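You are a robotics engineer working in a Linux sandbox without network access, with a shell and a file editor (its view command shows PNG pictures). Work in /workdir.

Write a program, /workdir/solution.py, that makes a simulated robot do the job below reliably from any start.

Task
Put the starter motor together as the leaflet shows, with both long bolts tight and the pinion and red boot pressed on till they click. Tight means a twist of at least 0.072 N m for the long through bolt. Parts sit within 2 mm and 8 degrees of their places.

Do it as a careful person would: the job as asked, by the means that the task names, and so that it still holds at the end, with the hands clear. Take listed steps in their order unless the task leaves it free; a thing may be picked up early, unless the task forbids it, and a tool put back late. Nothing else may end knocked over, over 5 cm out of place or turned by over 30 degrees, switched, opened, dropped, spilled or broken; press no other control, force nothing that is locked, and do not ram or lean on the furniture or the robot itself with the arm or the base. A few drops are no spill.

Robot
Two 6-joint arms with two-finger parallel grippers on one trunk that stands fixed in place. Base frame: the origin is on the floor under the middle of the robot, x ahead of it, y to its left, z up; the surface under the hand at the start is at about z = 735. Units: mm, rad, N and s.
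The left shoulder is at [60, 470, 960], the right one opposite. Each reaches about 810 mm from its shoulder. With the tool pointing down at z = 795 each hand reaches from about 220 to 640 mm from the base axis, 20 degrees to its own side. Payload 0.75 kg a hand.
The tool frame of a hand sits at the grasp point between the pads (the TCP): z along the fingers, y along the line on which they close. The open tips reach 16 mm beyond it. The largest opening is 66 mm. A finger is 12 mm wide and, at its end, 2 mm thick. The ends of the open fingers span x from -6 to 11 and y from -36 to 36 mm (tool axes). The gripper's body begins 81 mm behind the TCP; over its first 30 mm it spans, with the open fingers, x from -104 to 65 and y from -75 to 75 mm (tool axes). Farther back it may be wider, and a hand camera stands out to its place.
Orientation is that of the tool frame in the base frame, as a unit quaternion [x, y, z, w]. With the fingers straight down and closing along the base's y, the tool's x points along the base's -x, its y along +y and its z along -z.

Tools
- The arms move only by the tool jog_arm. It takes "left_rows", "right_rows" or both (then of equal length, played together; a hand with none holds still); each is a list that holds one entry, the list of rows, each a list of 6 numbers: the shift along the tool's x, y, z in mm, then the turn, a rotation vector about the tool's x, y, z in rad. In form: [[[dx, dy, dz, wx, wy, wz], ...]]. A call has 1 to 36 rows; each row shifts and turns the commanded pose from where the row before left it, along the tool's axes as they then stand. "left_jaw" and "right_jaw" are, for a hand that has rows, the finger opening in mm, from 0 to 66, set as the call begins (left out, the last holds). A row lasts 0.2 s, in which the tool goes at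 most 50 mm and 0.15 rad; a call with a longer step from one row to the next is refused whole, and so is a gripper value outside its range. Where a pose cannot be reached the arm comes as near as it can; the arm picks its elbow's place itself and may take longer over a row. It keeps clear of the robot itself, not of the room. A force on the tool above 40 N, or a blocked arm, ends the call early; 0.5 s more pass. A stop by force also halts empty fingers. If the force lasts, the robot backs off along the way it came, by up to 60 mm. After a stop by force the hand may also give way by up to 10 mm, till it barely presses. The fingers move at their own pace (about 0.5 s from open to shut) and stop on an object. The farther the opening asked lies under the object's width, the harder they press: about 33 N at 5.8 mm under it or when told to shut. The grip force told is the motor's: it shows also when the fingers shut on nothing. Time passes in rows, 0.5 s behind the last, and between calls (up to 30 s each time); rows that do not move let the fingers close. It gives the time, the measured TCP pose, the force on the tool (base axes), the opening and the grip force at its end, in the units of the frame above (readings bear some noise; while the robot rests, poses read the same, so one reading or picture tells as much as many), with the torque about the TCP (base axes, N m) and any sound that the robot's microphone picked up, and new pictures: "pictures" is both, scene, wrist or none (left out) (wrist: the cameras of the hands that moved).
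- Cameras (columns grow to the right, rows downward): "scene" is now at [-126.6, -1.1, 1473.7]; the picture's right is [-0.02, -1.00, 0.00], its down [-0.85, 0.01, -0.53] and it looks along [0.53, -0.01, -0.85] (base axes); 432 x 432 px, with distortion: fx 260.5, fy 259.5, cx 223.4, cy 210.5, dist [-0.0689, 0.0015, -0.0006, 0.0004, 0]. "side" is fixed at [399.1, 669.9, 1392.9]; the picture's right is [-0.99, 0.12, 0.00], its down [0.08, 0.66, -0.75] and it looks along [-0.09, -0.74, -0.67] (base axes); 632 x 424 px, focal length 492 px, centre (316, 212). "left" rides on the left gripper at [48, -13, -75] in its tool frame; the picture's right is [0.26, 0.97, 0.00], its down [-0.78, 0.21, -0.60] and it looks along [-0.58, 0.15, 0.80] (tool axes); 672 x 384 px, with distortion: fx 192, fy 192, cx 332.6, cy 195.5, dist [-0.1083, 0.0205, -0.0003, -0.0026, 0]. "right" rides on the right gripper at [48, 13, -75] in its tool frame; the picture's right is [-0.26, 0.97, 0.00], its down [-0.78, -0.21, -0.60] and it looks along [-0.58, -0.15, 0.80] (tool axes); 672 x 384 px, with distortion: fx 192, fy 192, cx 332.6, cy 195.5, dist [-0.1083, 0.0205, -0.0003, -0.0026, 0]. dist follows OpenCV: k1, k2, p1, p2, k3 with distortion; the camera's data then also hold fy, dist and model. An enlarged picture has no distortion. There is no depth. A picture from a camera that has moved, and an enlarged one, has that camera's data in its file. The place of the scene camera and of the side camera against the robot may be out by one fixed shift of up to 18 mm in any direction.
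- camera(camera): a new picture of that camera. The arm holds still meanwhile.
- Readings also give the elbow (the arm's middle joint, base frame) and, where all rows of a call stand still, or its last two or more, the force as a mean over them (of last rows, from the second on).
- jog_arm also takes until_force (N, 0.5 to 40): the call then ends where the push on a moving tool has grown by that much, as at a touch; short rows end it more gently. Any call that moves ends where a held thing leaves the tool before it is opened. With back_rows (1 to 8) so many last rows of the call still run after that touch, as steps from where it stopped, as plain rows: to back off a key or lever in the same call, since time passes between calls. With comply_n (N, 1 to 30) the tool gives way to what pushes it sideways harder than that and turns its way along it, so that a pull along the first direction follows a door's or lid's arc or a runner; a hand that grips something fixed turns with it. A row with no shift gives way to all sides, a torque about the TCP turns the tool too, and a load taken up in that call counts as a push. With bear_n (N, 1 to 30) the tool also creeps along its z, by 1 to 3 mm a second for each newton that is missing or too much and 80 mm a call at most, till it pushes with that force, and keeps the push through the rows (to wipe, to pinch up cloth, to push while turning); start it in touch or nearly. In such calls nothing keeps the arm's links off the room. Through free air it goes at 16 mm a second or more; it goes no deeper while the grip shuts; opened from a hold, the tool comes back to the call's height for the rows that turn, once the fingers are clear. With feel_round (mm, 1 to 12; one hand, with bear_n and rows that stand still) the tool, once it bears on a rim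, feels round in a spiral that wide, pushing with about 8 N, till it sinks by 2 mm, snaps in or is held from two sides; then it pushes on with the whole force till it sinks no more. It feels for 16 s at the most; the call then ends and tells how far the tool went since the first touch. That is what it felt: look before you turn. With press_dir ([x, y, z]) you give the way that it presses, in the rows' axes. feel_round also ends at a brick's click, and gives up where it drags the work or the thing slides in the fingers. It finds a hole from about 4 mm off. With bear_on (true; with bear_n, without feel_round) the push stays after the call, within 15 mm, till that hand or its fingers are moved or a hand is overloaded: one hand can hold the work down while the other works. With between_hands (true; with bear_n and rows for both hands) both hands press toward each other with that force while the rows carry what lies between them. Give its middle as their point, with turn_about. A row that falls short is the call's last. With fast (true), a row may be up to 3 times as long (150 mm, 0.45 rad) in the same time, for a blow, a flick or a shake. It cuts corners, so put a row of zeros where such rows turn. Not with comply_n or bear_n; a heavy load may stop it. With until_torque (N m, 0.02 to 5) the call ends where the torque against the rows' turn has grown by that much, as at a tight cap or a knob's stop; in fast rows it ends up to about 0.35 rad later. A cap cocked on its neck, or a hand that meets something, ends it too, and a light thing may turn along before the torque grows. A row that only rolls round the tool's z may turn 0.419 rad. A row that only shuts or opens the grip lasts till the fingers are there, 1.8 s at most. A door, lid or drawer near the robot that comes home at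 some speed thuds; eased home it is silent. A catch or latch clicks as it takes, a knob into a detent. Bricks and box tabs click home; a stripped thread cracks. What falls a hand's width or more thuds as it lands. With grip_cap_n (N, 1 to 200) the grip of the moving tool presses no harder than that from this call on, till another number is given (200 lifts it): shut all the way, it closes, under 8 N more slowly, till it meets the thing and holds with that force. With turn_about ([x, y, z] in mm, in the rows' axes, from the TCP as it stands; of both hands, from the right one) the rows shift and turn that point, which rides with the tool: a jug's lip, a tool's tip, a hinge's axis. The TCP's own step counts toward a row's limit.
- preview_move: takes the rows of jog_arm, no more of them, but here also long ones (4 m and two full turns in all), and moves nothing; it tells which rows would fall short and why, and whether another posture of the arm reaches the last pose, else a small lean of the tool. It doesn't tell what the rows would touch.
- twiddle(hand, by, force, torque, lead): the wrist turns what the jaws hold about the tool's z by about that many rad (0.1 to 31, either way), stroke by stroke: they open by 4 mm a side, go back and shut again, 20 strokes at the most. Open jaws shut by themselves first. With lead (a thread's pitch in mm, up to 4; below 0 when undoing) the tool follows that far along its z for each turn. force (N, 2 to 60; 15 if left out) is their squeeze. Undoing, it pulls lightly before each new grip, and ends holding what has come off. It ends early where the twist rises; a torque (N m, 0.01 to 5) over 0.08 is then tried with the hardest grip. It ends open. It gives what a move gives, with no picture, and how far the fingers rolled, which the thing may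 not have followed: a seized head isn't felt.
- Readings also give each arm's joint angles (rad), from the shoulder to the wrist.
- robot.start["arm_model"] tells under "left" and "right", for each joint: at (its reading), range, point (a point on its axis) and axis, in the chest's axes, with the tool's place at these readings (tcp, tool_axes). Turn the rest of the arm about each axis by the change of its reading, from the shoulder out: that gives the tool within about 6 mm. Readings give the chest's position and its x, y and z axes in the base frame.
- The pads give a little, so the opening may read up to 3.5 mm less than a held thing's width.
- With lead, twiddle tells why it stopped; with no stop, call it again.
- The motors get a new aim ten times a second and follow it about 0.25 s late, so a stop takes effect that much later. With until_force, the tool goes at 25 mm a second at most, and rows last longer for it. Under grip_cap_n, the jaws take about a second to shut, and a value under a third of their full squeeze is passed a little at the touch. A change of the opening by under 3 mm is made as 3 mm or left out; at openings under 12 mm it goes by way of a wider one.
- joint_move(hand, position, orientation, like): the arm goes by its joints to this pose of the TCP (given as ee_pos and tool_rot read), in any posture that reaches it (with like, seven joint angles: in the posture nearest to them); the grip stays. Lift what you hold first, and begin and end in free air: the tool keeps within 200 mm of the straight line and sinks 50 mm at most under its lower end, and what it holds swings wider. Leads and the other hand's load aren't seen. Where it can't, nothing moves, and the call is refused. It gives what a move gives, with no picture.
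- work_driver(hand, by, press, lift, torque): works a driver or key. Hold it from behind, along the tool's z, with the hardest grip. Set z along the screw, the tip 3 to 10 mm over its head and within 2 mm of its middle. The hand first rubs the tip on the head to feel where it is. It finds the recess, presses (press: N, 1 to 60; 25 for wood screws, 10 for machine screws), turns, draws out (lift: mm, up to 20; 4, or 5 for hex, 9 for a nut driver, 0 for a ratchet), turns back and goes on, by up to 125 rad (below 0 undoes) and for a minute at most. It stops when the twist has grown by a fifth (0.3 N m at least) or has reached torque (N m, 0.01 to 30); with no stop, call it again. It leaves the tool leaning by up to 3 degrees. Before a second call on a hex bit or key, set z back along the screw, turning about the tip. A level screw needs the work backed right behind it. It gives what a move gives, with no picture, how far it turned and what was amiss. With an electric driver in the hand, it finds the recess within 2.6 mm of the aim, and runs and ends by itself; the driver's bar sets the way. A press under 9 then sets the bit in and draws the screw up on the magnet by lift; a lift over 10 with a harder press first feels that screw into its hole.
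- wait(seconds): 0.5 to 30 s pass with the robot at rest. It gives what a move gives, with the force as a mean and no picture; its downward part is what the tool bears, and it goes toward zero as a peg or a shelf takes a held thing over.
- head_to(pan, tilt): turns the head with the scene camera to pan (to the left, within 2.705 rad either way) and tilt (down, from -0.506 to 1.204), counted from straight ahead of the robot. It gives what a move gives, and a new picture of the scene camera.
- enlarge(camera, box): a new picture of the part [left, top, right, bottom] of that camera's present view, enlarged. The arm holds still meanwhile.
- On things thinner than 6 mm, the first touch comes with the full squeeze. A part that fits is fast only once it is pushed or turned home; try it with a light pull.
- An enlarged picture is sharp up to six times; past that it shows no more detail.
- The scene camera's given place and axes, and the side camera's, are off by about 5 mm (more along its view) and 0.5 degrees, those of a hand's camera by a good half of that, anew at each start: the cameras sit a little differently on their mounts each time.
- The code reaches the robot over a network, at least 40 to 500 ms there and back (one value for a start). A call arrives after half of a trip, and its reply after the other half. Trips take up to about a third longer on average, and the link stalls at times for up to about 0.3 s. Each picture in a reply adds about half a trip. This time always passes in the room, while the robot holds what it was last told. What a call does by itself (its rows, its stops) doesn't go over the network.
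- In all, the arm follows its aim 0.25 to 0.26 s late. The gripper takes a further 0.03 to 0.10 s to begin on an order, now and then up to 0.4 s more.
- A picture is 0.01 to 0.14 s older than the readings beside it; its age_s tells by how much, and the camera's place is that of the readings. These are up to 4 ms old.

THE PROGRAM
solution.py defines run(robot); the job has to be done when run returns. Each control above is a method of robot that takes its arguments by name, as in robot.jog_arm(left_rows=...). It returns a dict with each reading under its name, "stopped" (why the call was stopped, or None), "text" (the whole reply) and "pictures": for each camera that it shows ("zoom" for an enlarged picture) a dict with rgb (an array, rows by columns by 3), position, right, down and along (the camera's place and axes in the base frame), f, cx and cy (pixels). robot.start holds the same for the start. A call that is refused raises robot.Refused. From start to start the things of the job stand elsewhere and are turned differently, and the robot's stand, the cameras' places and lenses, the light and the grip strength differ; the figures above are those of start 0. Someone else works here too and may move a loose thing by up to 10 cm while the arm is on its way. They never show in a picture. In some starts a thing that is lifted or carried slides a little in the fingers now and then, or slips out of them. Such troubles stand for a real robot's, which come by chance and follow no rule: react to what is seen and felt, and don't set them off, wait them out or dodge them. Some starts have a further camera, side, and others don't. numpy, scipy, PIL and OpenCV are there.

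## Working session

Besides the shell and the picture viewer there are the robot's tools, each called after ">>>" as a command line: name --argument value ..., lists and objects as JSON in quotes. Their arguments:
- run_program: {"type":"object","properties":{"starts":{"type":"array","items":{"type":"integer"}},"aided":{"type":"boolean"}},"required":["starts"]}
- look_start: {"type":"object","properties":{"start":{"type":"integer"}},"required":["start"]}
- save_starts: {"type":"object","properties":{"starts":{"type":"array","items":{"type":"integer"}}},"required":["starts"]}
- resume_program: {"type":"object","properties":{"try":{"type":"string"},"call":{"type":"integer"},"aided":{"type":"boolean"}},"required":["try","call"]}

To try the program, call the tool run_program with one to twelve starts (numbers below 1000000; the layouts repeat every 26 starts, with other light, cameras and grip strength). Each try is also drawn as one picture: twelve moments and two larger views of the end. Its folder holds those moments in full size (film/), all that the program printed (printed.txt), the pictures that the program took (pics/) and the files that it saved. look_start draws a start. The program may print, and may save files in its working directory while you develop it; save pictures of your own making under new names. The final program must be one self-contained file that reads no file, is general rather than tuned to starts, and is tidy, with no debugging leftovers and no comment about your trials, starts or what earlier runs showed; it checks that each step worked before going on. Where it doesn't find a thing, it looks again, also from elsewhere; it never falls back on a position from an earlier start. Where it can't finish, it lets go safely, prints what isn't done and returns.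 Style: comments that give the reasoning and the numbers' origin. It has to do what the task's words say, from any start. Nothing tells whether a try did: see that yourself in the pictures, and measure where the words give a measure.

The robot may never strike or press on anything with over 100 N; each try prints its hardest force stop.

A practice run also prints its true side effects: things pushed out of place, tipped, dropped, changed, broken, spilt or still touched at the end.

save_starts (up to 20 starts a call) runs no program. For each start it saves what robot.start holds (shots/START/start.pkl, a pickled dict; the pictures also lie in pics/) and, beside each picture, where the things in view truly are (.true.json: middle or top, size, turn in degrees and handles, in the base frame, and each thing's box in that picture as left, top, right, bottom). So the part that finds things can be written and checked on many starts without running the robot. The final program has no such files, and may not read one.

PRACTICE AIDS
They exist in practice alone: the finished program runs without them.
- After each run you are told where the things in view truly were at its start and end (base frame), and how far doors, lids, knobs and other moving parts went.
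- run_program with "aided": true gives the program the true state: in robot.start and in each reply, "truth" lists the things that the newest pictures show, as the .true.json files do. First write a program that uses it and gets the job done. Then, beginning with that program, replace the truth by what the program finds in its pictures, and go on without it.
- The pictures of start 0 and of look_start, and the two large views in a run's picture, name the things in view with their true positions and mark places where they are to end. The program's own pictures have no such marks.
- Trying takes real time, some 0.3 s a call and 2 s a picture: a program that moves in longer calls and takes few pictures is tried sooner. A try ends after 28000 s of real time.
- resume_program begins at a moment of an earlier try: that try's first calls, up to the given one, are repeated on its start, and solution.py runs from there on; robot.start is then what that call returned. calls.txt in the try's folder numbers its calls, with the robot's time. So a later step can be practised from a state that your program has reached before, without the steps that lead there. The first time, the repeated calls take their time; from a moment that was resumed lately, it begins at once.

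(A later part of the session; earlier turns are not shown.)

```bash
cd /workdir && cat src/i_find.py src/j_plan.py
```

```text
# ---------------------------------------------------------------------------
# Finding things: colour proposes places, the models' edges decide
# ---------------------------------------------------------------------------

# The stretch of bench that the arms can work on (x, y), and the pixels per mm of its map.
MAP_NEAR, MAP_FAR, MAP_SIDE, MAP_SCALE = 200.0, 720.0, 500.0, 1.5


def overview(robot, camera, whole):
    """Enlargements of all that a camera shows of the bench, joined into one view that looks
    straight down from the camera's place. whole: the camera's full view, with its true pose."""
    grid = np.stack(np.meshgrid(np.arange(MAP_NEAR + 30, MAP_FAR, 10), np.arange(-450, 451, 10), BOARD_Z), -1)
    grid = grid[whole.shows(grid, 2) & (np.linalg.norm(grid - whole.eye, axis=-1) < 2 * (whole.eye[2] - BOARD_Z))]
    pixels, field = whole.project(grid), np.array([whole.width, whole.height])
    size = np.ceil(field / np.clip(MAP_SCALE / whole.scale(grid.mean(0)), 1, 6))
    low, high = pixels.min(0), np.maximum(pixels.max(0) - size, pixels.min(0))
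    steps = [np.linspace(a, b, math.ceil((b - a) / (0.92 * s)) + 1) for a, b, s in zip(low, high, size)]
    tiles = []
    for corner in itertools.product(*steps):
        corner = np.minimum(corner, field - size).round()
        if ((pixels > corner) & (pixels < corner + size)).all(1).any():
            frame = [int(v) for v in (*corner, *(corner + size))]
            tiles.append(View(robot.enlarge(camera=camera, box=frame)["pictures"]["zoom"], whole.T))
    return join(tiles)


def join(tiles):
    eye = tiles[0].eye
    size = round(2 * MAP_SIDE * MAP_SCALE), round((MAP_FAR - MAP_NEAR) * MAP_SCALE)
    view = View({"rgb": np.zeros((size[1], size[0], 3), np.uint8), "f": MAP_SCALE * (eye[2] - BOARD_Z),
                 "cx": (MAP_SIDE - eye[1]) * MAP_SCALE, "cy": (MAP_FAR - eye[0]) * MAP_SCALE}, pose(eye, np.c_[-Y, -X, -Z]))
    total, weights = np.zeros(view.rgb.shape, np.float32), np.zeros(view.rgb.shape[:2], np.float32)
    for tile in tiles:
        H = tile.matrix @ tile.T[:3, :3].T @ view.T[:3, :3] @ np.linalg.inv(view.matrix)
        # Each tile fades toward its border, so that its own exposure leaves no edge.
        fade = np.outer(*(np.minimum(np.arange(n), np.arange(n)[::-1]) for n in tile.rgb.shape[:2])).astype(np.float32)
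        rgb, fade = (cv2.warpPerspective(image, H, size, flags=cv2.INTER_LINEAR | cv2.WARP_INVERSE_MAP)
                     for image in (tile.rgb, fade))
        total, weights = total + rgb * fade[..., None], weights + fade
    view.rgb, view.covered = (total / (weights[..., None] + 1e-6)).astype(np.uint8), weights > 0
    return view


def tints(rgb):
    """Colours in the form that the paints are given in."""
    log = np.log(cv2.GaussianBlur(rgb.astype(np.float32), (0, 0), 0.8) + 8)
    return np.dstack([log[..., 0] - log[..., 1], log[..., 1] - log[..., 2], log.mean(2)])


class Survey:
    """A joined view, read in colour."""

    def __init__(self, view):
        self.view = view
        self.tints = tints(view.rgb)
        # The board is the one large thing of a warm, pale colour; it sets the white balance.
        warm = (np.abs(self.tints[..., 0] - 0.17) < 0.15) & (np.abs(self.tints[..., 1] - 0.28) < 0.17) & view.covered
        self.tints -= np.median(self.tints[largest_patch(warm, 12)], axis=0)
        self.wood = largest_patch(self.likeness([WOOD]) > 0.3, 12)
        white = self.likeness([PAPER]) > 0.2
        self.paper = white & largest_patch(grown(white, 3), 10) & ~grown(self.wood, 3)
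        self.strange = (self.likeness([WOOD, BENCH]) < 0.02) & view.covered & ~self.paper
        self.taken = ~view.covered

    def likeness(self, paints):
        return np.max([np.exp(-0.5 * (((self.tints - np.float32(p[:3])) / np.float32([p[3], p[3], p[4]])) ** 2).sum(2))
                       for p in paints], axis=0)

    def places(self, mask, z):
        """Where the lines of sight through these pixels reach the height z."""
        return self.view.at_height(np.argwhere(mask)[:, ::-1], z)

    def take(self, body, margin):
        self.taken |= grown(self.view.mask(body), margin * MAP_SCALE)

    def board(self, known=None):
        """The board's pose, from its outline and its fixtures."""
        T = known
        if T is None:
            corners = cv2.boxPoints(cv2.minAreaRect(self.places(self.wood, BOARD_Z)[:, :2].astype(np.float32)))
            # The robot's base may hide the near side: go by the far one.
            left, right = sorted(sorted(corners, key=lambda c: c[0])[2:], key=lambda c: -c[1])
            T = pose([*(left + right) / 2, BOARD_Z]) @ spin(math.atan2(*((right - left) * [1, -1]))) @ pose(-145 * X)
        solids = [BOARD] + FIXTURES
        T, _ = slide_to_edges(solids, T, self.view, 15)
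        return fit_edges(solids, T, [self.view], [20, 20, 15, 0.004, 0.004, 0.05], [([PLATFORM], np.eye(4))], 12)

    def leaflet(self):
        """The pose of the leaflet's foot: the straight line at which white begins most sharply."""
        points = self.places(self.paper, BENCH_Z)[::3]
        best = 0.25 * 420 * 4 * MAP_SCALE ** 2 / 3, None  # at least a quarter of its width has to show
        for yaw in np.arange(-40, 40, 0.5) * DEG if len(points) else ():
            depth, across, _ = (points @ rot(Z * yaw)).T
            step = np.convolve(np.bincount(depth.clip(0).astype(int)), [1] * 4 + [-1] * 4)[3:]
            if step.max() > best[0]:
                foot = across[np.abs(depth - step.argmax()) < 12]
                best = step.max(), spin(yaw) @ pose([step.argmax(), np.percentile(foot, [2, 98]).mean(), BENCH_Z])
        return best[1]

    def peaks(self, kind, room):
        """The pixels round which there is the most of this kind's first colour, on nothing too bulky to be it."""
        bulky = opened(self.strange & ~self.taken, (1.2 * kind.radius + 4) * MAP_SCALE)
        likeness = self.likeness(kind.paints[:1]) * ~self.taken * ~grown(bulky, 3)
        likeness = cv2.resize(likeness, None, fx=1 / 3, fy=1 / 3, interpolation=cv2.INTER_AREA)
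        sigma = 0.75 * kind.radius * MAP_SCALE / 3
        blobs = cv2.GaussianBlur(likeness, (0, 0), sigma) - cv2.GaussianBlur(likeness, (0, 0), 2 * sigma)
        found = np.argwhere((blobs == cv2.dilate(blobs, np.ones((7, 7)))) & (blobs > 0.01))
        pixels = found[np.argsort(-blobs[tuple(found.T)]), ::-1] * 3 + 1
        # The leaflet shows the same parts.
        points = self.view.at_height(pixels, BOARD_Z + 0.6 * kind.height)
        return pixels[np.min([wall.distance(points) for wall in room.walls], axis=0) > 0][:8]

    def candidates(self, kind, room):
        """Poses at which this kind may lie, with their scores, the best first."""
        view, fixtures, spread = self.view, [(FIXTURES, room.board)], [8, 8, 0.5, 0.1, 0.1, 0.2]
        likeness, found = self.likeness(kind.paints) * ~self.taken, []

        def rate(T, share, favour):
            inside = view.mask((kind.solids, T), fixtures)
            if (inside & ~self.taken).sum() > 0.3 * inside.sum():
                rim = grown(inside, 6) & ~grown(inside, 3)
                plain = 1 - 0.7 * (self.strange & ~self.taken)[rim].mean()
                found.append((favour * (share - CHANCE) * plain * math.sqrt(likeness[inside].mean()), share, T))

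        # One view can't tell a thing on its rest from one lying flat behind it: the rest goes first.
        for foot in RESTS.get(kind, ()):
            guesses = [room.board @ pose(foot) @ R for R in standing_poses(kind)]
            rate(*match(kind.solids, guesses, view, 4, spread, fixtures, 1, 4)[:2], 1.3)
        for pixel in self.peaks(kind, room):
            fit = match(kind.solids, room.lies(kind, view, pixel), view, 4 + 0.3 * kind.size, spread, fixtures, 3, 5.5)
            rate(room.lay(kind, pose(axes=fit.T[:3, :3]), view, view.project(apply(fit.T, kind.middle))), fit.share, 1)
        return sorted(found, key=lambda f: -f[0])

    def clutter(self):
        """Points that stand for whatever else lies about. One view gives no height, so each
        thing is taken to be as high as it is wide, anywhere along the line of sight."""
        strange = self.strange & ~self.taken
        depth = cv2.distanceTransform(strange.astype(np.uint8), cv2.DIST_L2, 3) / MAP_SCALE
        height = 1.7 * cv2.dilate(np.minimum(depth, 25), np.ones((31, 31))) * grown(depth > 4, 4 * MAP_SCALE)
        sparse = np.zeros_like(strange)
        sparse[::8, ::8] = True
        return np.vstack([self.places(sparse & (height > h), BOARD_Z + h) for h in range(0, 45, 6)])


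def recognise(kind, T, view, room, others, doubt):
    """How a part lies, from a close view of it: each way that it can rest is tried on a
    reduced picture, and the best few on the sharp one."""
    middle = apply(T, kind.middle)
    coarse = view.reduced(min(1, 20 / (kind.radius * view.scale(middle))))
    if room.on_rest(kind, T):
        guesses, spread = [T @ R for R in standing_poses(kind)], [8, 8, 2, 0.02, 0.02, 0.3]
    else:
        guesses, spread = [T] + room.lies(kind, view, view.project(middle)), [8, 8, 6, 0.1, 0.1, 0.3]
    slid = sorted((slide_to_edges(kind.solids, G, coarse, doubt, others) for G in guesses), key=lambda s: -s[1])
    fits = sorted((fit_edges(kind.solids, G, [coarse], spread, others, 4) for G in shortlist([G for G, _ in slid], 10)),
                  key=lambda f: -f.evidence)
    free = [fit_edges(kind.solids, G, [view], spread, others, 5.5) for G in shortlist([f.T for f in fits], 5)]
    # One view tells a tilt poorly: a part that fits about as well lying level does lie level.
    level = [fit_edges(kind.solids, levelled(kind, G), [view], [3, 3, 3, 0.006, 0.006, 0.1], others, 8)
             for G in shortlist([f.T for f in sorted(free, key=proof, reverse=True)], 1)]
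    best, level = max(free, key=proof), max(level, key=proof)
    return level if proof(level) > 0.87 * proof(best) else best


def stands_out(view, body, others):
    """Whether what lies inside a body's outline differs in colour from what lies round it. Grain
    and shadows can pass for a plain part's edges, but they change the hue by less than 7 %."""
    view = view.reduced(0.5)
    inside, colours = view.mask(body, [*others, *view.near]), tints(view.rgb)
    rim = grown(inside, 10) & ~grown(view.mask(body), 3)
    if not inside.any() or not rim.any():
        return False
    return np.median(np.abs((colours[inside] - np.median(colours[rim], axis=0)) * [1, 1, 0.15]).max(1)) > 0.07


def shortlist(poses, count):
    """The first few of these poses, and of the rest the first that stands, lies or is upside down."""
    ways = [round(T[2, 2]) for T in poses]
    return [T for i, T in enumerate(poses) if i < count or ways[i] not in ways[:i]]


def proof(fit):
    """Evidence among poses of the right part: the wrong way up, it still shares its outline with the right way."""
    return (fit.share - 1.5 * CHANCE) * fit.length


def levelled(kind, T):
    """T, turned about the part's middle so that its axis is upright or level, whichever is nearer."""
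    axes = T[:3, :3]
    if abs(axes[2, 2]) > 0.7 or kind.fold == 2:
        highest = axes[:, np.abs(axes[2]).argmax()]
        turn = align(highest, Z * np.sign(highest[2]))
    else:
        turn = align(axes[:, 2], unit(axes[:, 2] * [1, 1, 0]))
    return pose(apply(T, kind.middle), turn @ axes) @ pose(-kind.middle)


def grown(mask, pixels):
    return cv2.distanceTransform((~mask).astype(np.uint8), cv2.DIST_L2, 5) <= pixels


def opened(mask, pixels):
    """The mask without all that is thinner than twice this."""
    return grown(~grown(~mask, pixels), pixels)


def largest_patch(mask, pixels):
    count, labels, stats, _ = cv2.connectedComponentsWithStats(opened(mask, pixels).astype(np.uint8))
    return labels == 1 + stats[1:, cv2.CC_STAT_AREA].argmax() if count > 1 else np.zeros_like(mask)


# ---------------------------------------------------------------------------
# Choosing a grasp that suits both where a part lies and where it has to go
# ---------------------------------------------------------------------------

LEANS = 0, 6, 12, 18, 24, 30, 36, 42, 45, 48, 51, 54, 57, 66, 78, 90, 102, 114, 123, 129, 135, 141
RELEASE = 5.0  # by how much the fingers open to let go
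EXTRA_MOVE = 12  # what it costs to put a part down and take it again


class Grasp(NamedTuple):
    T: np.ndarray  # the tool in the part's frame
    point: np.ndarray  # between the fingertips, in the part's frame
    width: float
    lean: float  # of the fingers from the part's axis, in degrees
    slack: float = 5.0  # the room that each open finger has

    @property
    def opening(self):
        return min(self.width + 2 * self.slack, 66)

    def holds(self, width):
        """Whether this opening is what the fingers read on the part: the pads give by up to 3.5 mm."""
        return max(self.width - 5, 0.8) < width < self.width + 2

    def cant(self, degrees):
        """Tips the part's far side up, about the place where it is held."""
        return pose(self.point, rot(unit(np.cross(Z, self.point)) * degrees * DEG)) @ pose(-self.point)

    def makeshifts(self):
        """For a tight corner: less open, and a little shallower or to one side."""
        return [self._replace(T=self.T @ pose(shift), slack=2.5)
                for shift in ((0, 0, 0), (0, 0, -1.5), (-3, 0, -0.5), (3, 0, -0.5))]


class Plan(NamedTuple):
    cost: float
    arm: Arm
    grasp: Grasp
    target: np.ndarray  # the part's pose where it is put down


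@functools.lru_cache(maxsize=None)
def grasps(kind, grips=None):
    """The fingers lean only about the line on which they close, so that their faces stay flat on the part."""
    found = []
    for point, width, direction in grips or kind.grips:
        if direction in (None, ENDS):
            turns = np.arange(0, 360, 4 if direction is ENDS else 15) * DEG
        else:
            turns = direction + np.array([0, math.pi])
        for lean in (90,) if direction is ENDS else LEANS:
            for side, turn in itertools.product((-1, 1) if lean else (1,), turns):
                axes = hand_axes(0, 0, side * 90 * DEG) if direction is ENDS else hand_axes(0, side * lean * DEG)
                axes = rot(Z * (turn - 90 * DEG)) @ axes
                # A leaning fingertip has one corner low: it goes that much higher, and a little past the middle.
                tip = point + Z * math.sin(2 * min(lean, 90) * DEG) + axes[:, 2] * [1, 1, 0] * min(3.0, 0.12 * width)
                T = pose(tip, axes) @ pose((-TIP_MIDDLE, 0, -TIP))
                if min(hull.distance(apply(inv(T), kind.cloud)).min() for hull in PALM) > 5:
                    found.append(Grasp(T, np.array(point, float), width, lean))
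    return found


def look_alikes(kind, T):
    """The poses that count as T."""
    count = kind.fold if kind.fold in (1, 2) else 24
    return [T @ spin(2 * math.pi * k / count) for k in range(count)]


def nearest_alike(kind, T, wanted):
    """Of the poses that count as T, the one that is turned most nearly as `wanted`."""
    turn = heading(inv(T) @ wanted)
    return T @ spin(turn - wrap(turn, 2 * math.pi / kind.fold) if kind.fold in (1, 2) else turn)


def approach(T):
    """The way nearest to straight up on which a part stays between the fingers of a tool at T."""
    return unit(Z - T[:3, 1] * T[2, 1])


def leeway(room, T, opening, cloud):
    """The room that the hand has on its way down to T, beyond the least it needs: the
    fingertips are placed to about 1 mm, and the palm swings a good deal more."""
    least = FAR
    for height in (0, 14, 35):
        P = pose(approach(T) * height) @ T
        least = min(least, room.clearance(P, fingers(opening), cloud) - 0.8, room.clearance(P, PALM, cloud) - 5)
        if least < 0:
            break
    return least


class Planner:
    """Plans for one part, while all else stays where it is."""

    def __init__(self, room, arms, part):
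        self.room, self.arms, self.part, self.kind = room, arms, part, part.kind
        self.cloud, self.known = room.cloud([part]), {}

    def leeway(self, T, opening):
        key = (T.round(1) + 0).tobytes(), opening
            self.known[key] = leeway(self.room, T, opening, self.cloud)

    def move(self, source, targets, rise=0.0, most_lean=180, cant=0):
        """The easiest way to take the part from source to one of the targets, coming
        down from `rise` above it; None if no one grasp will do."""
        choices = [g for g in grasps(self.kind) if g.lean <= most_lean]
        picks = source @ np.array([g.T for g in choices])
        places = np.array(targets)[:, None] @ np.array([g.cant(cant) @ g.T for g in choices])
        # The more a hand leans, the less of the part its fingers cover.
        tilts = [np.arccos(np.clip(-T[..., 2, 2], -1, 1)) for T in (picks, places)]
        leaning = sum(np.where(tilt < MOST_TILT, (tilt / (28 * DEG)) ** 2, np.inf) for tilt in tilts)
        costs = np.array([arm.strain(picks) + arm.strain(up(30) @ picks) + 1.5 * arm.strain(places)
                          + 0.5 * arm.strain(up(rise) @ places) + leaning for arm in self.arms])
        if self.kind is BOLT:
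            # Fingers that close toward the motor's axis keep it from swinging that way, and the camera sees its foot.
            costs += 5 * (places[..., :3, 0] * unit((places[..., :3, 3] - self.room.bracket.centre) * [1, 1, 0])).sum(-1) ** 2
        # A way of taking hold that has gone wrong is tried again only for want of another.
        for arm, axes in self.part.mishaps:
            costs[self.arms.index(arm)] += 5 * (np.einsum("gij,ij->g", picks[:, :3, :3], axes) > 2.8)
        best = None
        for index in np.argsort(costs, axis=None):
            a, t, g = np.unravel_index(index, costs.shape)
            cost, grasp = costs[a, t, g], choices[g]
            if not np.isfinite(cost) or (best and cost > best.cost):
                break
            if -6 < self.leeway(picks[g], grasp.opening) < 0:
                cost, grasp = cost + 6, max(grasp.makeshifts(), key=lambda m: min(self.leeway(source @ m.T, m.opening), 1))
            spare = [self.leeway(source @ grasp.T, grasp.opening)]
            if spare[0] >= 0:
                spare.append(self.leeway(targets[t] @ grasp.cant(cant) @ grasp.T, min(grasp.width + RELEASE, 66)))
                cost += sum(max(0, 3 - s) / 2 for s in spare)
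                if spare[1] >= 0 and (best is None or cost < best.cost):
                    best = Plan(cost, self.arms[a], grasp, targets[t])
        return best

    def free_spots(self, near):
        """Places on the board, the best first: with room for a leaning hand, in easy reach, and near this place."""
        grid = apply(self.room.board, [(x, y, 0) for x in range(-100, 121, 20) for y in range(-260, 261, 20)])
        cloud = self.cloud[::7]
        space = np.array([(np.linalg.norm((cloud - p)[:, :2], axis=1) - 0.6 * (cloud[:, 2] - BOARD_Z)).min() for p in grid])
        reach = np.min([np.linalg.norm((grid - arm.shoulder)[:, :2], axis=1) for arm in self.arms], axis=0)
        # The motor will grow tall, and hands will work all round it.
        space = np.minimum(space, np.linalg.norm((grid - self.room.bracket.centre)[:, :2], axis=1) - 90)
        space = np.min([space, *(wall.distance(grid) - 30 for wall in self.room.walls)], axis=0)
        cost = np.maximum(50 + self.kind.radius - space, 0) / 8 + np.maximum(reach - 480, 0) / 30 + np.maximum(340 - reach, 0) / 8
        return grid[np.argsort(cost + np.linalg.norm(grid - near, axis=1) / 100)]

    def set_down(self, source, spot, turns):
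        kind = self.kind
        return self.move(source, [pose(spot - Z * apply(R, kind.outline - kind.middle)[:, 2].min()) @ R @ pose(-kind.middle)
                                  for R in turns])

    def detour(self, near, *wish):
        """A first move to a free spot near a place, from which the part can be taken to its
        seat, or failing that be stood up. wish: the arguments of `move` from the targets on."""
        kind, best, spots = self.kind, None, []
        lying = [[R @ spin(k * 90 * DEG) for k in range(4)] for R in rest_poses(kind)[::3] if abs(R[2, 2]) < 0.5]
        # A long thing is not stood on its end.
        standing = [look_alikes(kind, R) for R in standing_poses(kind)[::2] if kind.height < 2.5 * kind.radius]
        for spot in self.free_spots(near):
            if any(np.linalg.norm(spot - other) < 70 for other in spots):
                continue
            spots.append(spot)
            for turns in standing + lying:
                first = self.set_down(self.part.T, spot, turns)
                if not first or (best and first.cost > best.cost):
                    continue
                second, further = self.move(first.target, *wish), 0
                if not second and standing and first.target[2, 2] < 0.5:
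                    second, further = self.set_down(first.target, spot, standing[0]), 2 * EXTRA_MOVE
                if second and (not best or first.cost + second.cost + further < best.cost):
                    best = first._replace(cost=first.cost + second.cost + further)
            if (best and best.cost < 12 * len(spots)) or len(spots) == 6:
                break
        return best

    def nip(self):
        """For a part that no proper grasp reaches: an arm, the opening, a tool pose with the
        part between the fingers, and one over a free spot nearer the robot; or None."""
        centre, cloud, opening = self.part.centre, self.room.cloud(), min(2 * self.kind.size + 12, 66)

        def over(place, yaw, tilt):
            return pose(place, hand_axes(yaw * DEG, tilt * DEG)) @ pose((-TIP_MIDDLE, 0, -TIP))

        turns = list(itertools.product(range(0, 360, 6), range(0, 58, 3)))
        poses = np.array([over(centre, *turn) for turn in turns])
        costs = np.array([arm.strain(poses) + arm.strain(up(30) @ poses) for arm in self.arms]).ravel()
        for index in np.argsort(costs)[:np.isfinite(costs).sum()]:
            arm, (yaw, tilt) = self.arms[index // len(turns)], turns[index % len(turns)]
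            if leeway(self.room, over(centre, yaw, tilt), opening, cloud) < 1.5:
                continue
            for length, aside in itertools.product((60, 35), (0, 30, -30, 60, -60)):
                spot = centre - rot(Z * aside * DEG) @ X * length
                spot[2] += np.diff(self.room.floor(np.array([centre, spot])))[0] + 1
                # The hand rights itself on the way, or its wrist would come straight.
                end = over(spot, yaw, max(tilt - length / 5, 0))
                if np.isfinite(arm.strain(end)) and self.leeway(end, opening) > 1.5 \
                        and np.linalg.norm((self.cloud - spot)[:, :2], axis=1).min() > self.kind.size + 8:
                    return arm, opening, over(centre, yaw, tilt), end
        return None
```

```bash
cd /workdir && cat src/k_steps.py src/l_hands.py
```

```text
# ---------------------------------------------------------------------------
# The leaflet's steps
# ---------------------------------------------------------------------------

class Step(NamedTuple):
    kind: Kind
    seat: tuple  # where its foot belongs, in the bracket's frame
    guide: Kind  # the part that it has to get into or over
    mouth: float  # how high over the seat it gets to the first tight place
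    clear: float  # how high over the seat it is clear of all the rest
    inside: float  # below this height it is past the last tight place, and may be let go
    most_lean: float = 48
    cant: float = 0  # degrees; the ring is tipped up so that the finger inside it passes the armature

    @property
    def release(self):
        """A height at which the hand must have room to let go."""
        return self.mouth + 2 if self.cant else min(self.inside - 0.7, 4)


STEPS = [
    Step(BEARING, (0, 0, 8.1), BRACKET, 4.3, 16, 3.0),
    Step(HOLDER, (0, 0, 12.8), BRACKET, 6.2, 12, 4.2),
    Step(BRUSH, (0, BOX, 15.0), HOLDER, 7, 10, 4.8, most_lean=54),
    Step(BRUSH, (0, -BOX, 15.0), HOLDER, 7, 14, 4.8, most_lean=54),
    Step(ARMATURE, (0, 0, 2.5), BRACKET, 12.6, 26, 3.0),
    Step(RING, (0, 0, 10.4), BRACKET, 8.2, 94, 4.8, most_lean=30, cant=22),
    Step(HOUSING, (0, 0, 13.7), ARMATURE, 34.3, 91, 2.2),
    Step(SHIM, (0, 0, 67), ARMATURE, 35.3, 38, 6.0),
    Step(COVER, (0, 0, 65.2), ARMATURE, 37.1, 40, 2.5),
    Step(BOLT, (0, EAR, 10), COVER, 65.1, 68, 3.0),
    Step(BOLT, (0, -EAR, 10), COVER, 65.1, 70, 3.0),
    Step(PINION, (0, 0, 90), ARMATURE, 12.3, 14, 9.0),
    Step(BOOT, (STUD, 0, 10.1), BRACKET, 12.4, 14, 9.0, most_lean=30)]
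# The large and the plain are looked for first, so that the small are not mistaken for bits of them.
SEARCH_ORDER = [BRACKET, COVER, HOUSING, ARMATURE, BOOT, RING, HOLDER, BEARING, SHIM, BOLT, PINION, BRUSH]
SEEN = 0.38  # a part is there if this share of its edges is; true fits give 0.45 to 0.7


# ---------------------------------------------------------------------------
# Keeping track of the parts and the motor
# ---------------------------------------------------------------------------

class Scout:
    def __init__(self, robot):
        self.robot, self.room = robot, Room()
        self.arms = [Arm(robot, side) for side in ("left", "right")]
        self.bracket = self.room.bracket
        self.room.parts += [Part(step.kind) for step in STEPS]
        self.misses = []  # (kind, place) where a close look did not find it
        self.scene = self.home = None

    @property
    def hold(self):
        return next((arm.hold for arm in self.arms if arm.hold), None)

    def use(self, arm):
        """The other arm makes way; with None, both do."""
        for other in self.arms:
            if other is not arm:
                self.room.park(other)

    def survey(self):
        self.use(None)
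        return Survey(overview(self.robot, "scene", self.scene))

    def find_board(self):
        self.use(None)
        for tilt in (0.9, 0.8, 1.0):
            self.scene = View(self.robot.head_to(pan=0.0, tilt=tilt)["pictures"]["scene"])
            survey = self.survey()
            board = survey.board()
            if board.share < SEEN:
                continue
            # The board lies level on the bench and its size is known: that corrects the camera's given place.
            self.room.board = pose([*board.T[:2, 3], BOARD_Z]) @ spin(heading(board.T))
            for view in (self.scene, survey.view):
                view.T = self.room.board @ inv(board.T) @ view.T
            leaflet = survey.leaflet()
            self.room.walls[1:] = [] if leaflet is None else [Hull(apply(leaflet, LEAFLET.corners), False)]
            self.take_stock(survey)
            if self.bracket.T is not None:
                self.bracket.T, self.bracket.in_motor = upright(self.bracket.T), np.eye(4)
                return
        raise Trouble("the parts board with the end bracket is not in sight")

    def get_ready(self):
        """Calibrate both arms on the bracket; that counts only if it has stayed put meanwhile."""
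        self.find_board()
        for arm in self.arms:
            for _ in range(3):
                self.use(arm)
                arm.errors, was = np.zeros(len(ERROR_SPREAD)), self.bracket.T
                calibrated = calibrate(arm, self.room, self.bracket)
                self.find_motor()
                note("calibrated", BRACKET, ok=calibrated, change=gap(was, self.bracket.T))
                if calibrated and np.linalg.norm(gap(was, self.bracket.T)[:2]) < 3:
                    self.place_motor(was)
                    break
            else:
                raise Trouble(f"the {arm.side} hand does not see the bracket")

    # -- loose parts

    def miss(self, part):
        """It is not where it was thought to be, so it has to be searched for."""
        if part is not self.bracket:
            self.misses.append((part.kind, part.centre))
            part.T = None

    def missed(self, kind, place):
        return sum(k is kind and np.linalg.norm(p - place) < 12 for k, p in self.misses)

    def take_stock(self, survey, only=None):
        """Place the loose parts by a survey, or only this one."""
        room = self.room
        wanted = [only] if only else [p for p in room.parts if p.in_motor is None]
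        for part in room.parts:
            if part.T is not None and part not in wanted:
                survey.take(part.body, 2)
        for part in sorted(wanted, key=lambda p: SEARCH_ORDER.index(p.kind)):
            part.T = next((T for score, share, T in survey.candidates(part.kind, room)
                           if score > 0.03 and self.missed(part.kind, apply(T, part.kind.middle)) < 2), None)
            if part.T is not None:
                survey.take(part.body, 2)
        if not only:
            for body in [p.body for p in room.parts if p.T is not None] + [(FIXTURES, room.board), (room.walls, np.eye(4))]:
                survey.take(body, 6)
            room.clutter = survey.clutter()

    def search(self, part):
        """Look over the bench from the head; failing that, from the hands, which see behind things."""
        self.take_stock(self.survey())
        for x, y in itertools.product((70, -40), (150, -150, 300, 0, -300)):
            if part.T is not None:
                return
            arm = self.look_at(apply(self.room.board, (x, y, 0)), 150, 0)
            view = arm.view_of(self.robot.camera(camera=arm.side)["pictures"][arm.side])
            survey = Survey(overview(self.robot, arm.side, view))
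            survey.take(view.near[0], 3)
            self.take_stock(survey, part)

    def look_at(self, point, distance, yaw, also=None):
        """Point the hand that does it most easily at a place, and return its arm.
        also: a second point, which the motor must not hide from it."""
        usual = [yaw + d for d in (0, -25, 25, -50, 50)], [12, 6, 18, 24, 30, 36, 42, 48]
        unusual = [yaw + d for d in range(0, 360, 30)], [12, 0, 24, 36, 48, -12, -24]
        for (yaws, tilts), farther in itertools.product((usual, unusual), (0, 30, 60)):
            spots = []
            for arm in self.arms:
                for cost, T in self.room.viewpoints(arm, point, distance + farther, yaws, tilts):
                    if also is None or not self.behind_motor(also, (T @ arm.mount)[:3, 3]):
                        spots.append((cost, T, arm))
                        break
            if spots:
                _, T, arm = min(spots, key=lambda spot: spot[0])
                self.use(arm)
                self.room.travel(arm, T, jaw=66)
                return arm
        raise Trouble("a place is out of both hands' sight")

    def behind_motor(self, point, eye):
        sights = point + 3.5 * np.array([X, -X, Y, -Y]) - eye
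        return (depth_along([(self.motor, self.bracket.T)], eye, unit(sights)) < np.linalg.norm(sights, axis=1)).any()

    def surroundings(self, part):
        return self.room.bodies([part], part.centre)

    def frame(self, part, T, margin):
        """Points to frame what shows of a part at T."""
        points = apply(T, part.kind.outline)
        if part.kind is BOLT and self.room.on_rest(BOLT, T):
            points = apply(T, [Z * 55, Z * BOLT.height])
        return (points[:, None] + margin * CUBE_DIRECTIONS).reshape(-1, 3)

    def locate(self, part):
        """Find out from close by how a loose part lies."""
        for _ in range(6):
            if part.T is None:
                self.search(part)
            if part.T is None:
                break
            top = np.r_[part.centre[:2], apply(part.T, part.kind.outline)[:, 2].max()]
            arm = self.look_at(top, 45, 50 * self.missed(part.kind, part.centre))
            view = arm.look(self.frame(part, part.T, 16))
            fit = recognise(part.kind, part.T, view, self.room, self.surroundings(part), 15)
            note("locate", part.kind, view, fit)
            if fit.share > SEEN and stands_out(view, (part.kind.solids, fit.T), self.surroundings(part)):
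                part.T = fit.T
                return
            self.miss(part)
        raise Missing(f"the {part.kind.name} is not to be found")

    # -- the motor

    @property
    def fitted(self):
        return [p for p in self.room.parts if p.in_motor is not None]

    @property
    def motor(self):
        """The solids of all that is fitted, in the bracket's frame."""
        return [Placed(solid, p.in_motor) for p in self.fitted for solid in p.kind.solids]

    def place_motor(self, T):
        for part in self.fitted:
            part.T = T @ part.in_motor

    def find_motor(self):
        """Look for the motor from the head: first where it was, then up to 110 mm round there."""
        self.use(None)
        for doubt, turn in ((6, 0), (110, 40)):
            frame = zoom_frame(self.scene, ball(self.bracket.centre + 30 * Z, 75 + doubt))
            view = View(self.robot.enlarge(camera="scene", box=frame)["pictures"]["zoom"], self.scene.T)
            guesses = [upright(self.bracket.T) @ spin(a * DEG) for a in range(-turn, turn + 1, 8)]
            fit = match(self.motor, guesses, view, doubt, [8, 8, 0.3, 0.003, 0.003, 0.1], self.surroundings(self.bracket)[:1], 4)
            note("found", BRACKET, change=gap(self.bracket.T, fit.T), share=fit.share)
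            if fit.share > SEEN:
                return self.place_motor(upright(fit.T))
        raise Trouble("the motor is not to be found")

    def sight_motor(self, arm, point, guide=None):
        """Take the motor's place afresh from a picture of what lies round this point of it.
        It stands loose on the board, so any touch may have shifted or turned it."""
        spread = [2, 2, 2, 0.004, 0.004, 0.03]
        for doubt, turn in ((7, 5), (35, 20), (7, 5)):
            view = arm.look(np.vstack([ball(point, 24), ball(self.bracket.centre, 23 + doubt)]))
            view.near += [(arm.hold.part.kind.solids, arm.hold.T)] if arm.hold else []
            hidden = self.room.bodies(self.fitted, point)
            level = pose(self.bracket.T[:3, 3]) @ spin(heading(self.bracket.T))
            fit = fit_edges(self.motor, level, [view], spread, hidden, 5.5)
            guesses = [level @ spin(a * DEG) for a in range(-turn, turn + 1, 5)]
            moved = match(self.motor, guesses, view, doubt, spread, hidden, start=5.5)
            fit = moved if moved.share > fit.share + 0.02 else fit
            note("motor", BRACKET, view, fit, solids=self.motor, change=gap(self.bracket.T, fit.T))
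            if fit.share > SEEN - 0.03:
                point = apply(fit.T @ inv(self.bracket.T), point)
                self.place_motor(fit.T)
                if doubt < 10:
                    if guide not in (None, self.bracket):
                        self.refit(guide, view)
                    return view
            elif doubt > 10:
                break
        raise Lost("the motor is not where it was")

    def refit(self, part, view):
        """A fitted part has some play: the armature leans in its bearing, the others shift and turn."""
        spread = [0.2, 0.2, 0.2, 0.012, 0.012, 0.01] if part.kind is ARMATURE else [0.4, 0.4, 0.1, 0.003, 0.003, 0.02]
        fit = fit_edges(part.kind.solids, part.T, [view], spread, self.surroundings(part), 5.5)
        note("refit", part.kind, view, fit, change=gap(part.T, fit.T))
        if fit.share > SEEN and fit.length > 100:
            part.T, part.in_motor = fit.T, inv(self.bracket.T) @ fit.T


def upright(T):
    """T, standing level on the board."""
    return pose([*T[:2, 3], BOARD_Z]) @ spin(heading(T))


# ---------------------------------------------------------------------------
# Taking parts up and putting them down
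# ---------------------------------------------------------------------------

CARRY_MARGIN = 20  # mm round a carried part, which may slide in the fingers on the way
SQUEEZE = {SHIM: 10, BOOT: 5}  # N, for the thin and the soft; all else gets what the gripper has


class Hold:
    """A part in a hand."""

    def __init__(self, plan, part):
        self.arm, self.grasp, self.target, self.part, self.source = plan.arm, plan.grasp, plan.target, part, part.T
        self.in_tool, self.cant = inv(self.arm.tool) @ part.T, np.eye(4)
        self.felt = np.zeros(3)  # how far it has been felt to lie from where it is seen, in the tool's axes
        # The fingers have drawn it to their middle.
        self.in_tool[1, 3] -= apply(self.in_tool, self.grasp.point)[1]

    @property
    def T(self):
        return self.arm.tool @ self.in_tool

    @property
    def hull(self):
        kind = self.part.kind
        ends = [(kind.radius * math.cos(a), kind.radius * math.sin(a), z)
                for a in np.arange(12) * 30 * DEG for z in (0, kind.height)]
        return Hull(apply(self.in_tool, ends), False)

    @property
    def uncanted(self):
        return self.T @ inv(self.cant)

    def tool_for(self, T):
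        return T @ self.cant @ inv(self.in_tool)

    def lies_lower(self, by):
        """A touch has shown that. One camera errs mostly in depth, so it lies that much farther along the line of sight."""
        sight = self.in_tool[:3, 3] - self.arm.mount[:3, 3]
        step = sight * min(by, 2.5) / max(-self.arm.tool[2, :3] @ sight, 0.6 * np.linalg.norm(sight))
        self.felt, self.in_tool = self.felt + step, pose(step) @ self.in_tool


def standoff(T, part):
    """The shift that takes the fingertips of a tool at T back from a part, and clear of its top."""
    tips = apply(T, (TIP_MIDDLE, 0, TIP))
    return approach(T) * (np.clip(apply(part.T, part.kind.outline)[:, 2].max() - tips[2], 0, 25) + 9)


class Handler(Scout):
    def pick(self, part, plan):
        arm, grasp, kind = plan.arm, plan.grasp, part.kind
        self.use(arm)
        T = part.T @ grasp.T
        back = standoff(T, part)
        self.room.travel(arm, pose(back) @ T, margin=12, jaw=grasp.opening)
        # A last look, from almost where the hand will grip, takes out the arm's own errors.
        view = arm.look(self.frame(part, part.T, 6))
        fit = match(kind.solids, [part.T], view, 5, [3, 3, 3, 0.01, 0.01, 0.05], self.surroundings(part), start=5.5)
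        note("pregrasp", kind, view, fit)
        if fit.share < SEEN:
            self.miss(part)
            raise Trouble(f"the {kind.name} is not where it was")
        part.T = fit.T if kind.fold else nearest_alike(kind, fit.T, part.T)
        T, point = part.T @ grasp.T, apply(inv(grasp.T), grasp.point)
        arm.go(pose(back / 2) @ T)
        arm.go(T)
        arm.settle(T, point, across=0.8, along=0.5, tries=8)
        note("grasp", kind, miss=apply(arm.tool, point) - apply(T, point))
        arm.set_jaw(0, rows=1, grip_cap_n=SQUEEZE.get(kind, 200))
        arm.set_jaw(0)
        note("shut", kind, width=arm.width)
        if not grasp.holds(arm.width):
            part.mishaps.append((arm, T[:3, :3]))
            raise Trouble(f"the fingers shut to {arm.width:.1f} mm on the {kind.name}")
        arm.hold, part.T = Hold(plan, part), None
        if kind is BOLT and fit.T[2, 2] > 0.9:
            # It comes out of a hole along its own axis.
            arm.go(arm.within_reach(pose(fit.T[:3, 2] * 64) @ arm.tool))
        self.room.lift_clear(arm)
        self.check_hold()

    def check_hold(self):
        """See how the part sits in the fingers; it may have slid since the last look."""
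        hold = self.hold
        arm, kind = hold.arm, hold.part.kind
        if not hold.grasp.holds(arm.width):
            raise Trouble(f"the {kind.name} has left the fingers")
        # Between flat fingers it can shift along them and swing about the closing line, but little else.
        axes = np.kron(np.eye(2), arm.tool[:3, :3])
        spread = axes @ np.diag(np.square([2, 0.5, 2, 0.02, 0.05, 0.03])) @ axes.T
        # The rubber boot flattens between them, to 0.5 mm more than they read.
        flattened = (1 - (arm.width + 0.5) / hold.grasp.width) * (kind is BOOT)
        shape = pose(axes=np.eye(3) - flattened * np.outer(hold.in_tool[1, :3], hold.in_tool[1, :3]))
        solids = [Placed(solid, shape @ pose(-hold.grasp.point)) for solid in kind.solids]
        T = arm.tool @ pose(-hold.felt) @ hold.in_tool @ pose(hold.grasp.point)
        others = self.room.bodies([hold.part], T[:3, 3])
        view = arm.look(self.frame(hold.part, hold.T, 4))
        fit = match(solids, [T], view, 2.5, spread, others, start=5.5)
        if fit.share < SEEN + 0.04:
            view = arm.look(self.frame(hold.part, hold.T, 12))
            swings = [nudge(T, np.r_[0, 0, 0, axes[:3, 1] * a * DEG]) for a in range(-36, 37, 6)]
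            swung = match(solids, swings, view, 11, 4 * spread, others, 4)
            fit = swung if swung.share > max(SEEN, fit.share + 0.05) else fit
        fit = fit._replace(T=fit.T @ pose(-hold.grasp.point))
        note("hold", kind, view, fit, change=gap(hold.in_tool, pose(hold.felt) @ inv(view.tool) @ fit.T))
        if fit.share < SEEN - 0.08:
            raise Trouble(f"the {kind.name} is not seen in the fingers")
        hold.in_tool = pose(hold.felt) @ inv(view.tool) @ fit.T

    def let_go(self):
        """Take the push off, open a little and leave upward."""
        hold, arm = self.hold, self.hold.arm
        arm.follow([arm.q], free=False)
        hold.part.T, arm.hold = hold.T, None
        arm.set_jaw(min(hold.grasp.width + RELEASE, 66), grip_cap_n=200)
        arm.go(pose(standoff(arm.tool, hold.part)) @ arm.tool)
        arm.go(arm.within_reach(up(12) @ arm.tool))
        # Wide open, the fingers hide least from the camera.
        for opening in (66, 50, 36):
            if opening > arm.width and self.room.clearance(arm.tool, fingers(opening), self.room.cloud()) > 4:
                return arm.set_jaw(opening)

    def put_down(self, T):
        hold, hold.cant = self.hold, np.eye(4)
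        self.room.travel(hold.arm, hold.tool_for(up(20) @ T), CARRY_MARGIN)
        # Even if it is not seen, it is better set down than let fall.
        with contextlib.suppress(Trouble):
            self.check_hold()
        for height in (6, 1, -3):
            hold.arm.go(hold.tool_for(up(height) @ T), free=height > 3)
        self.let_go()
```

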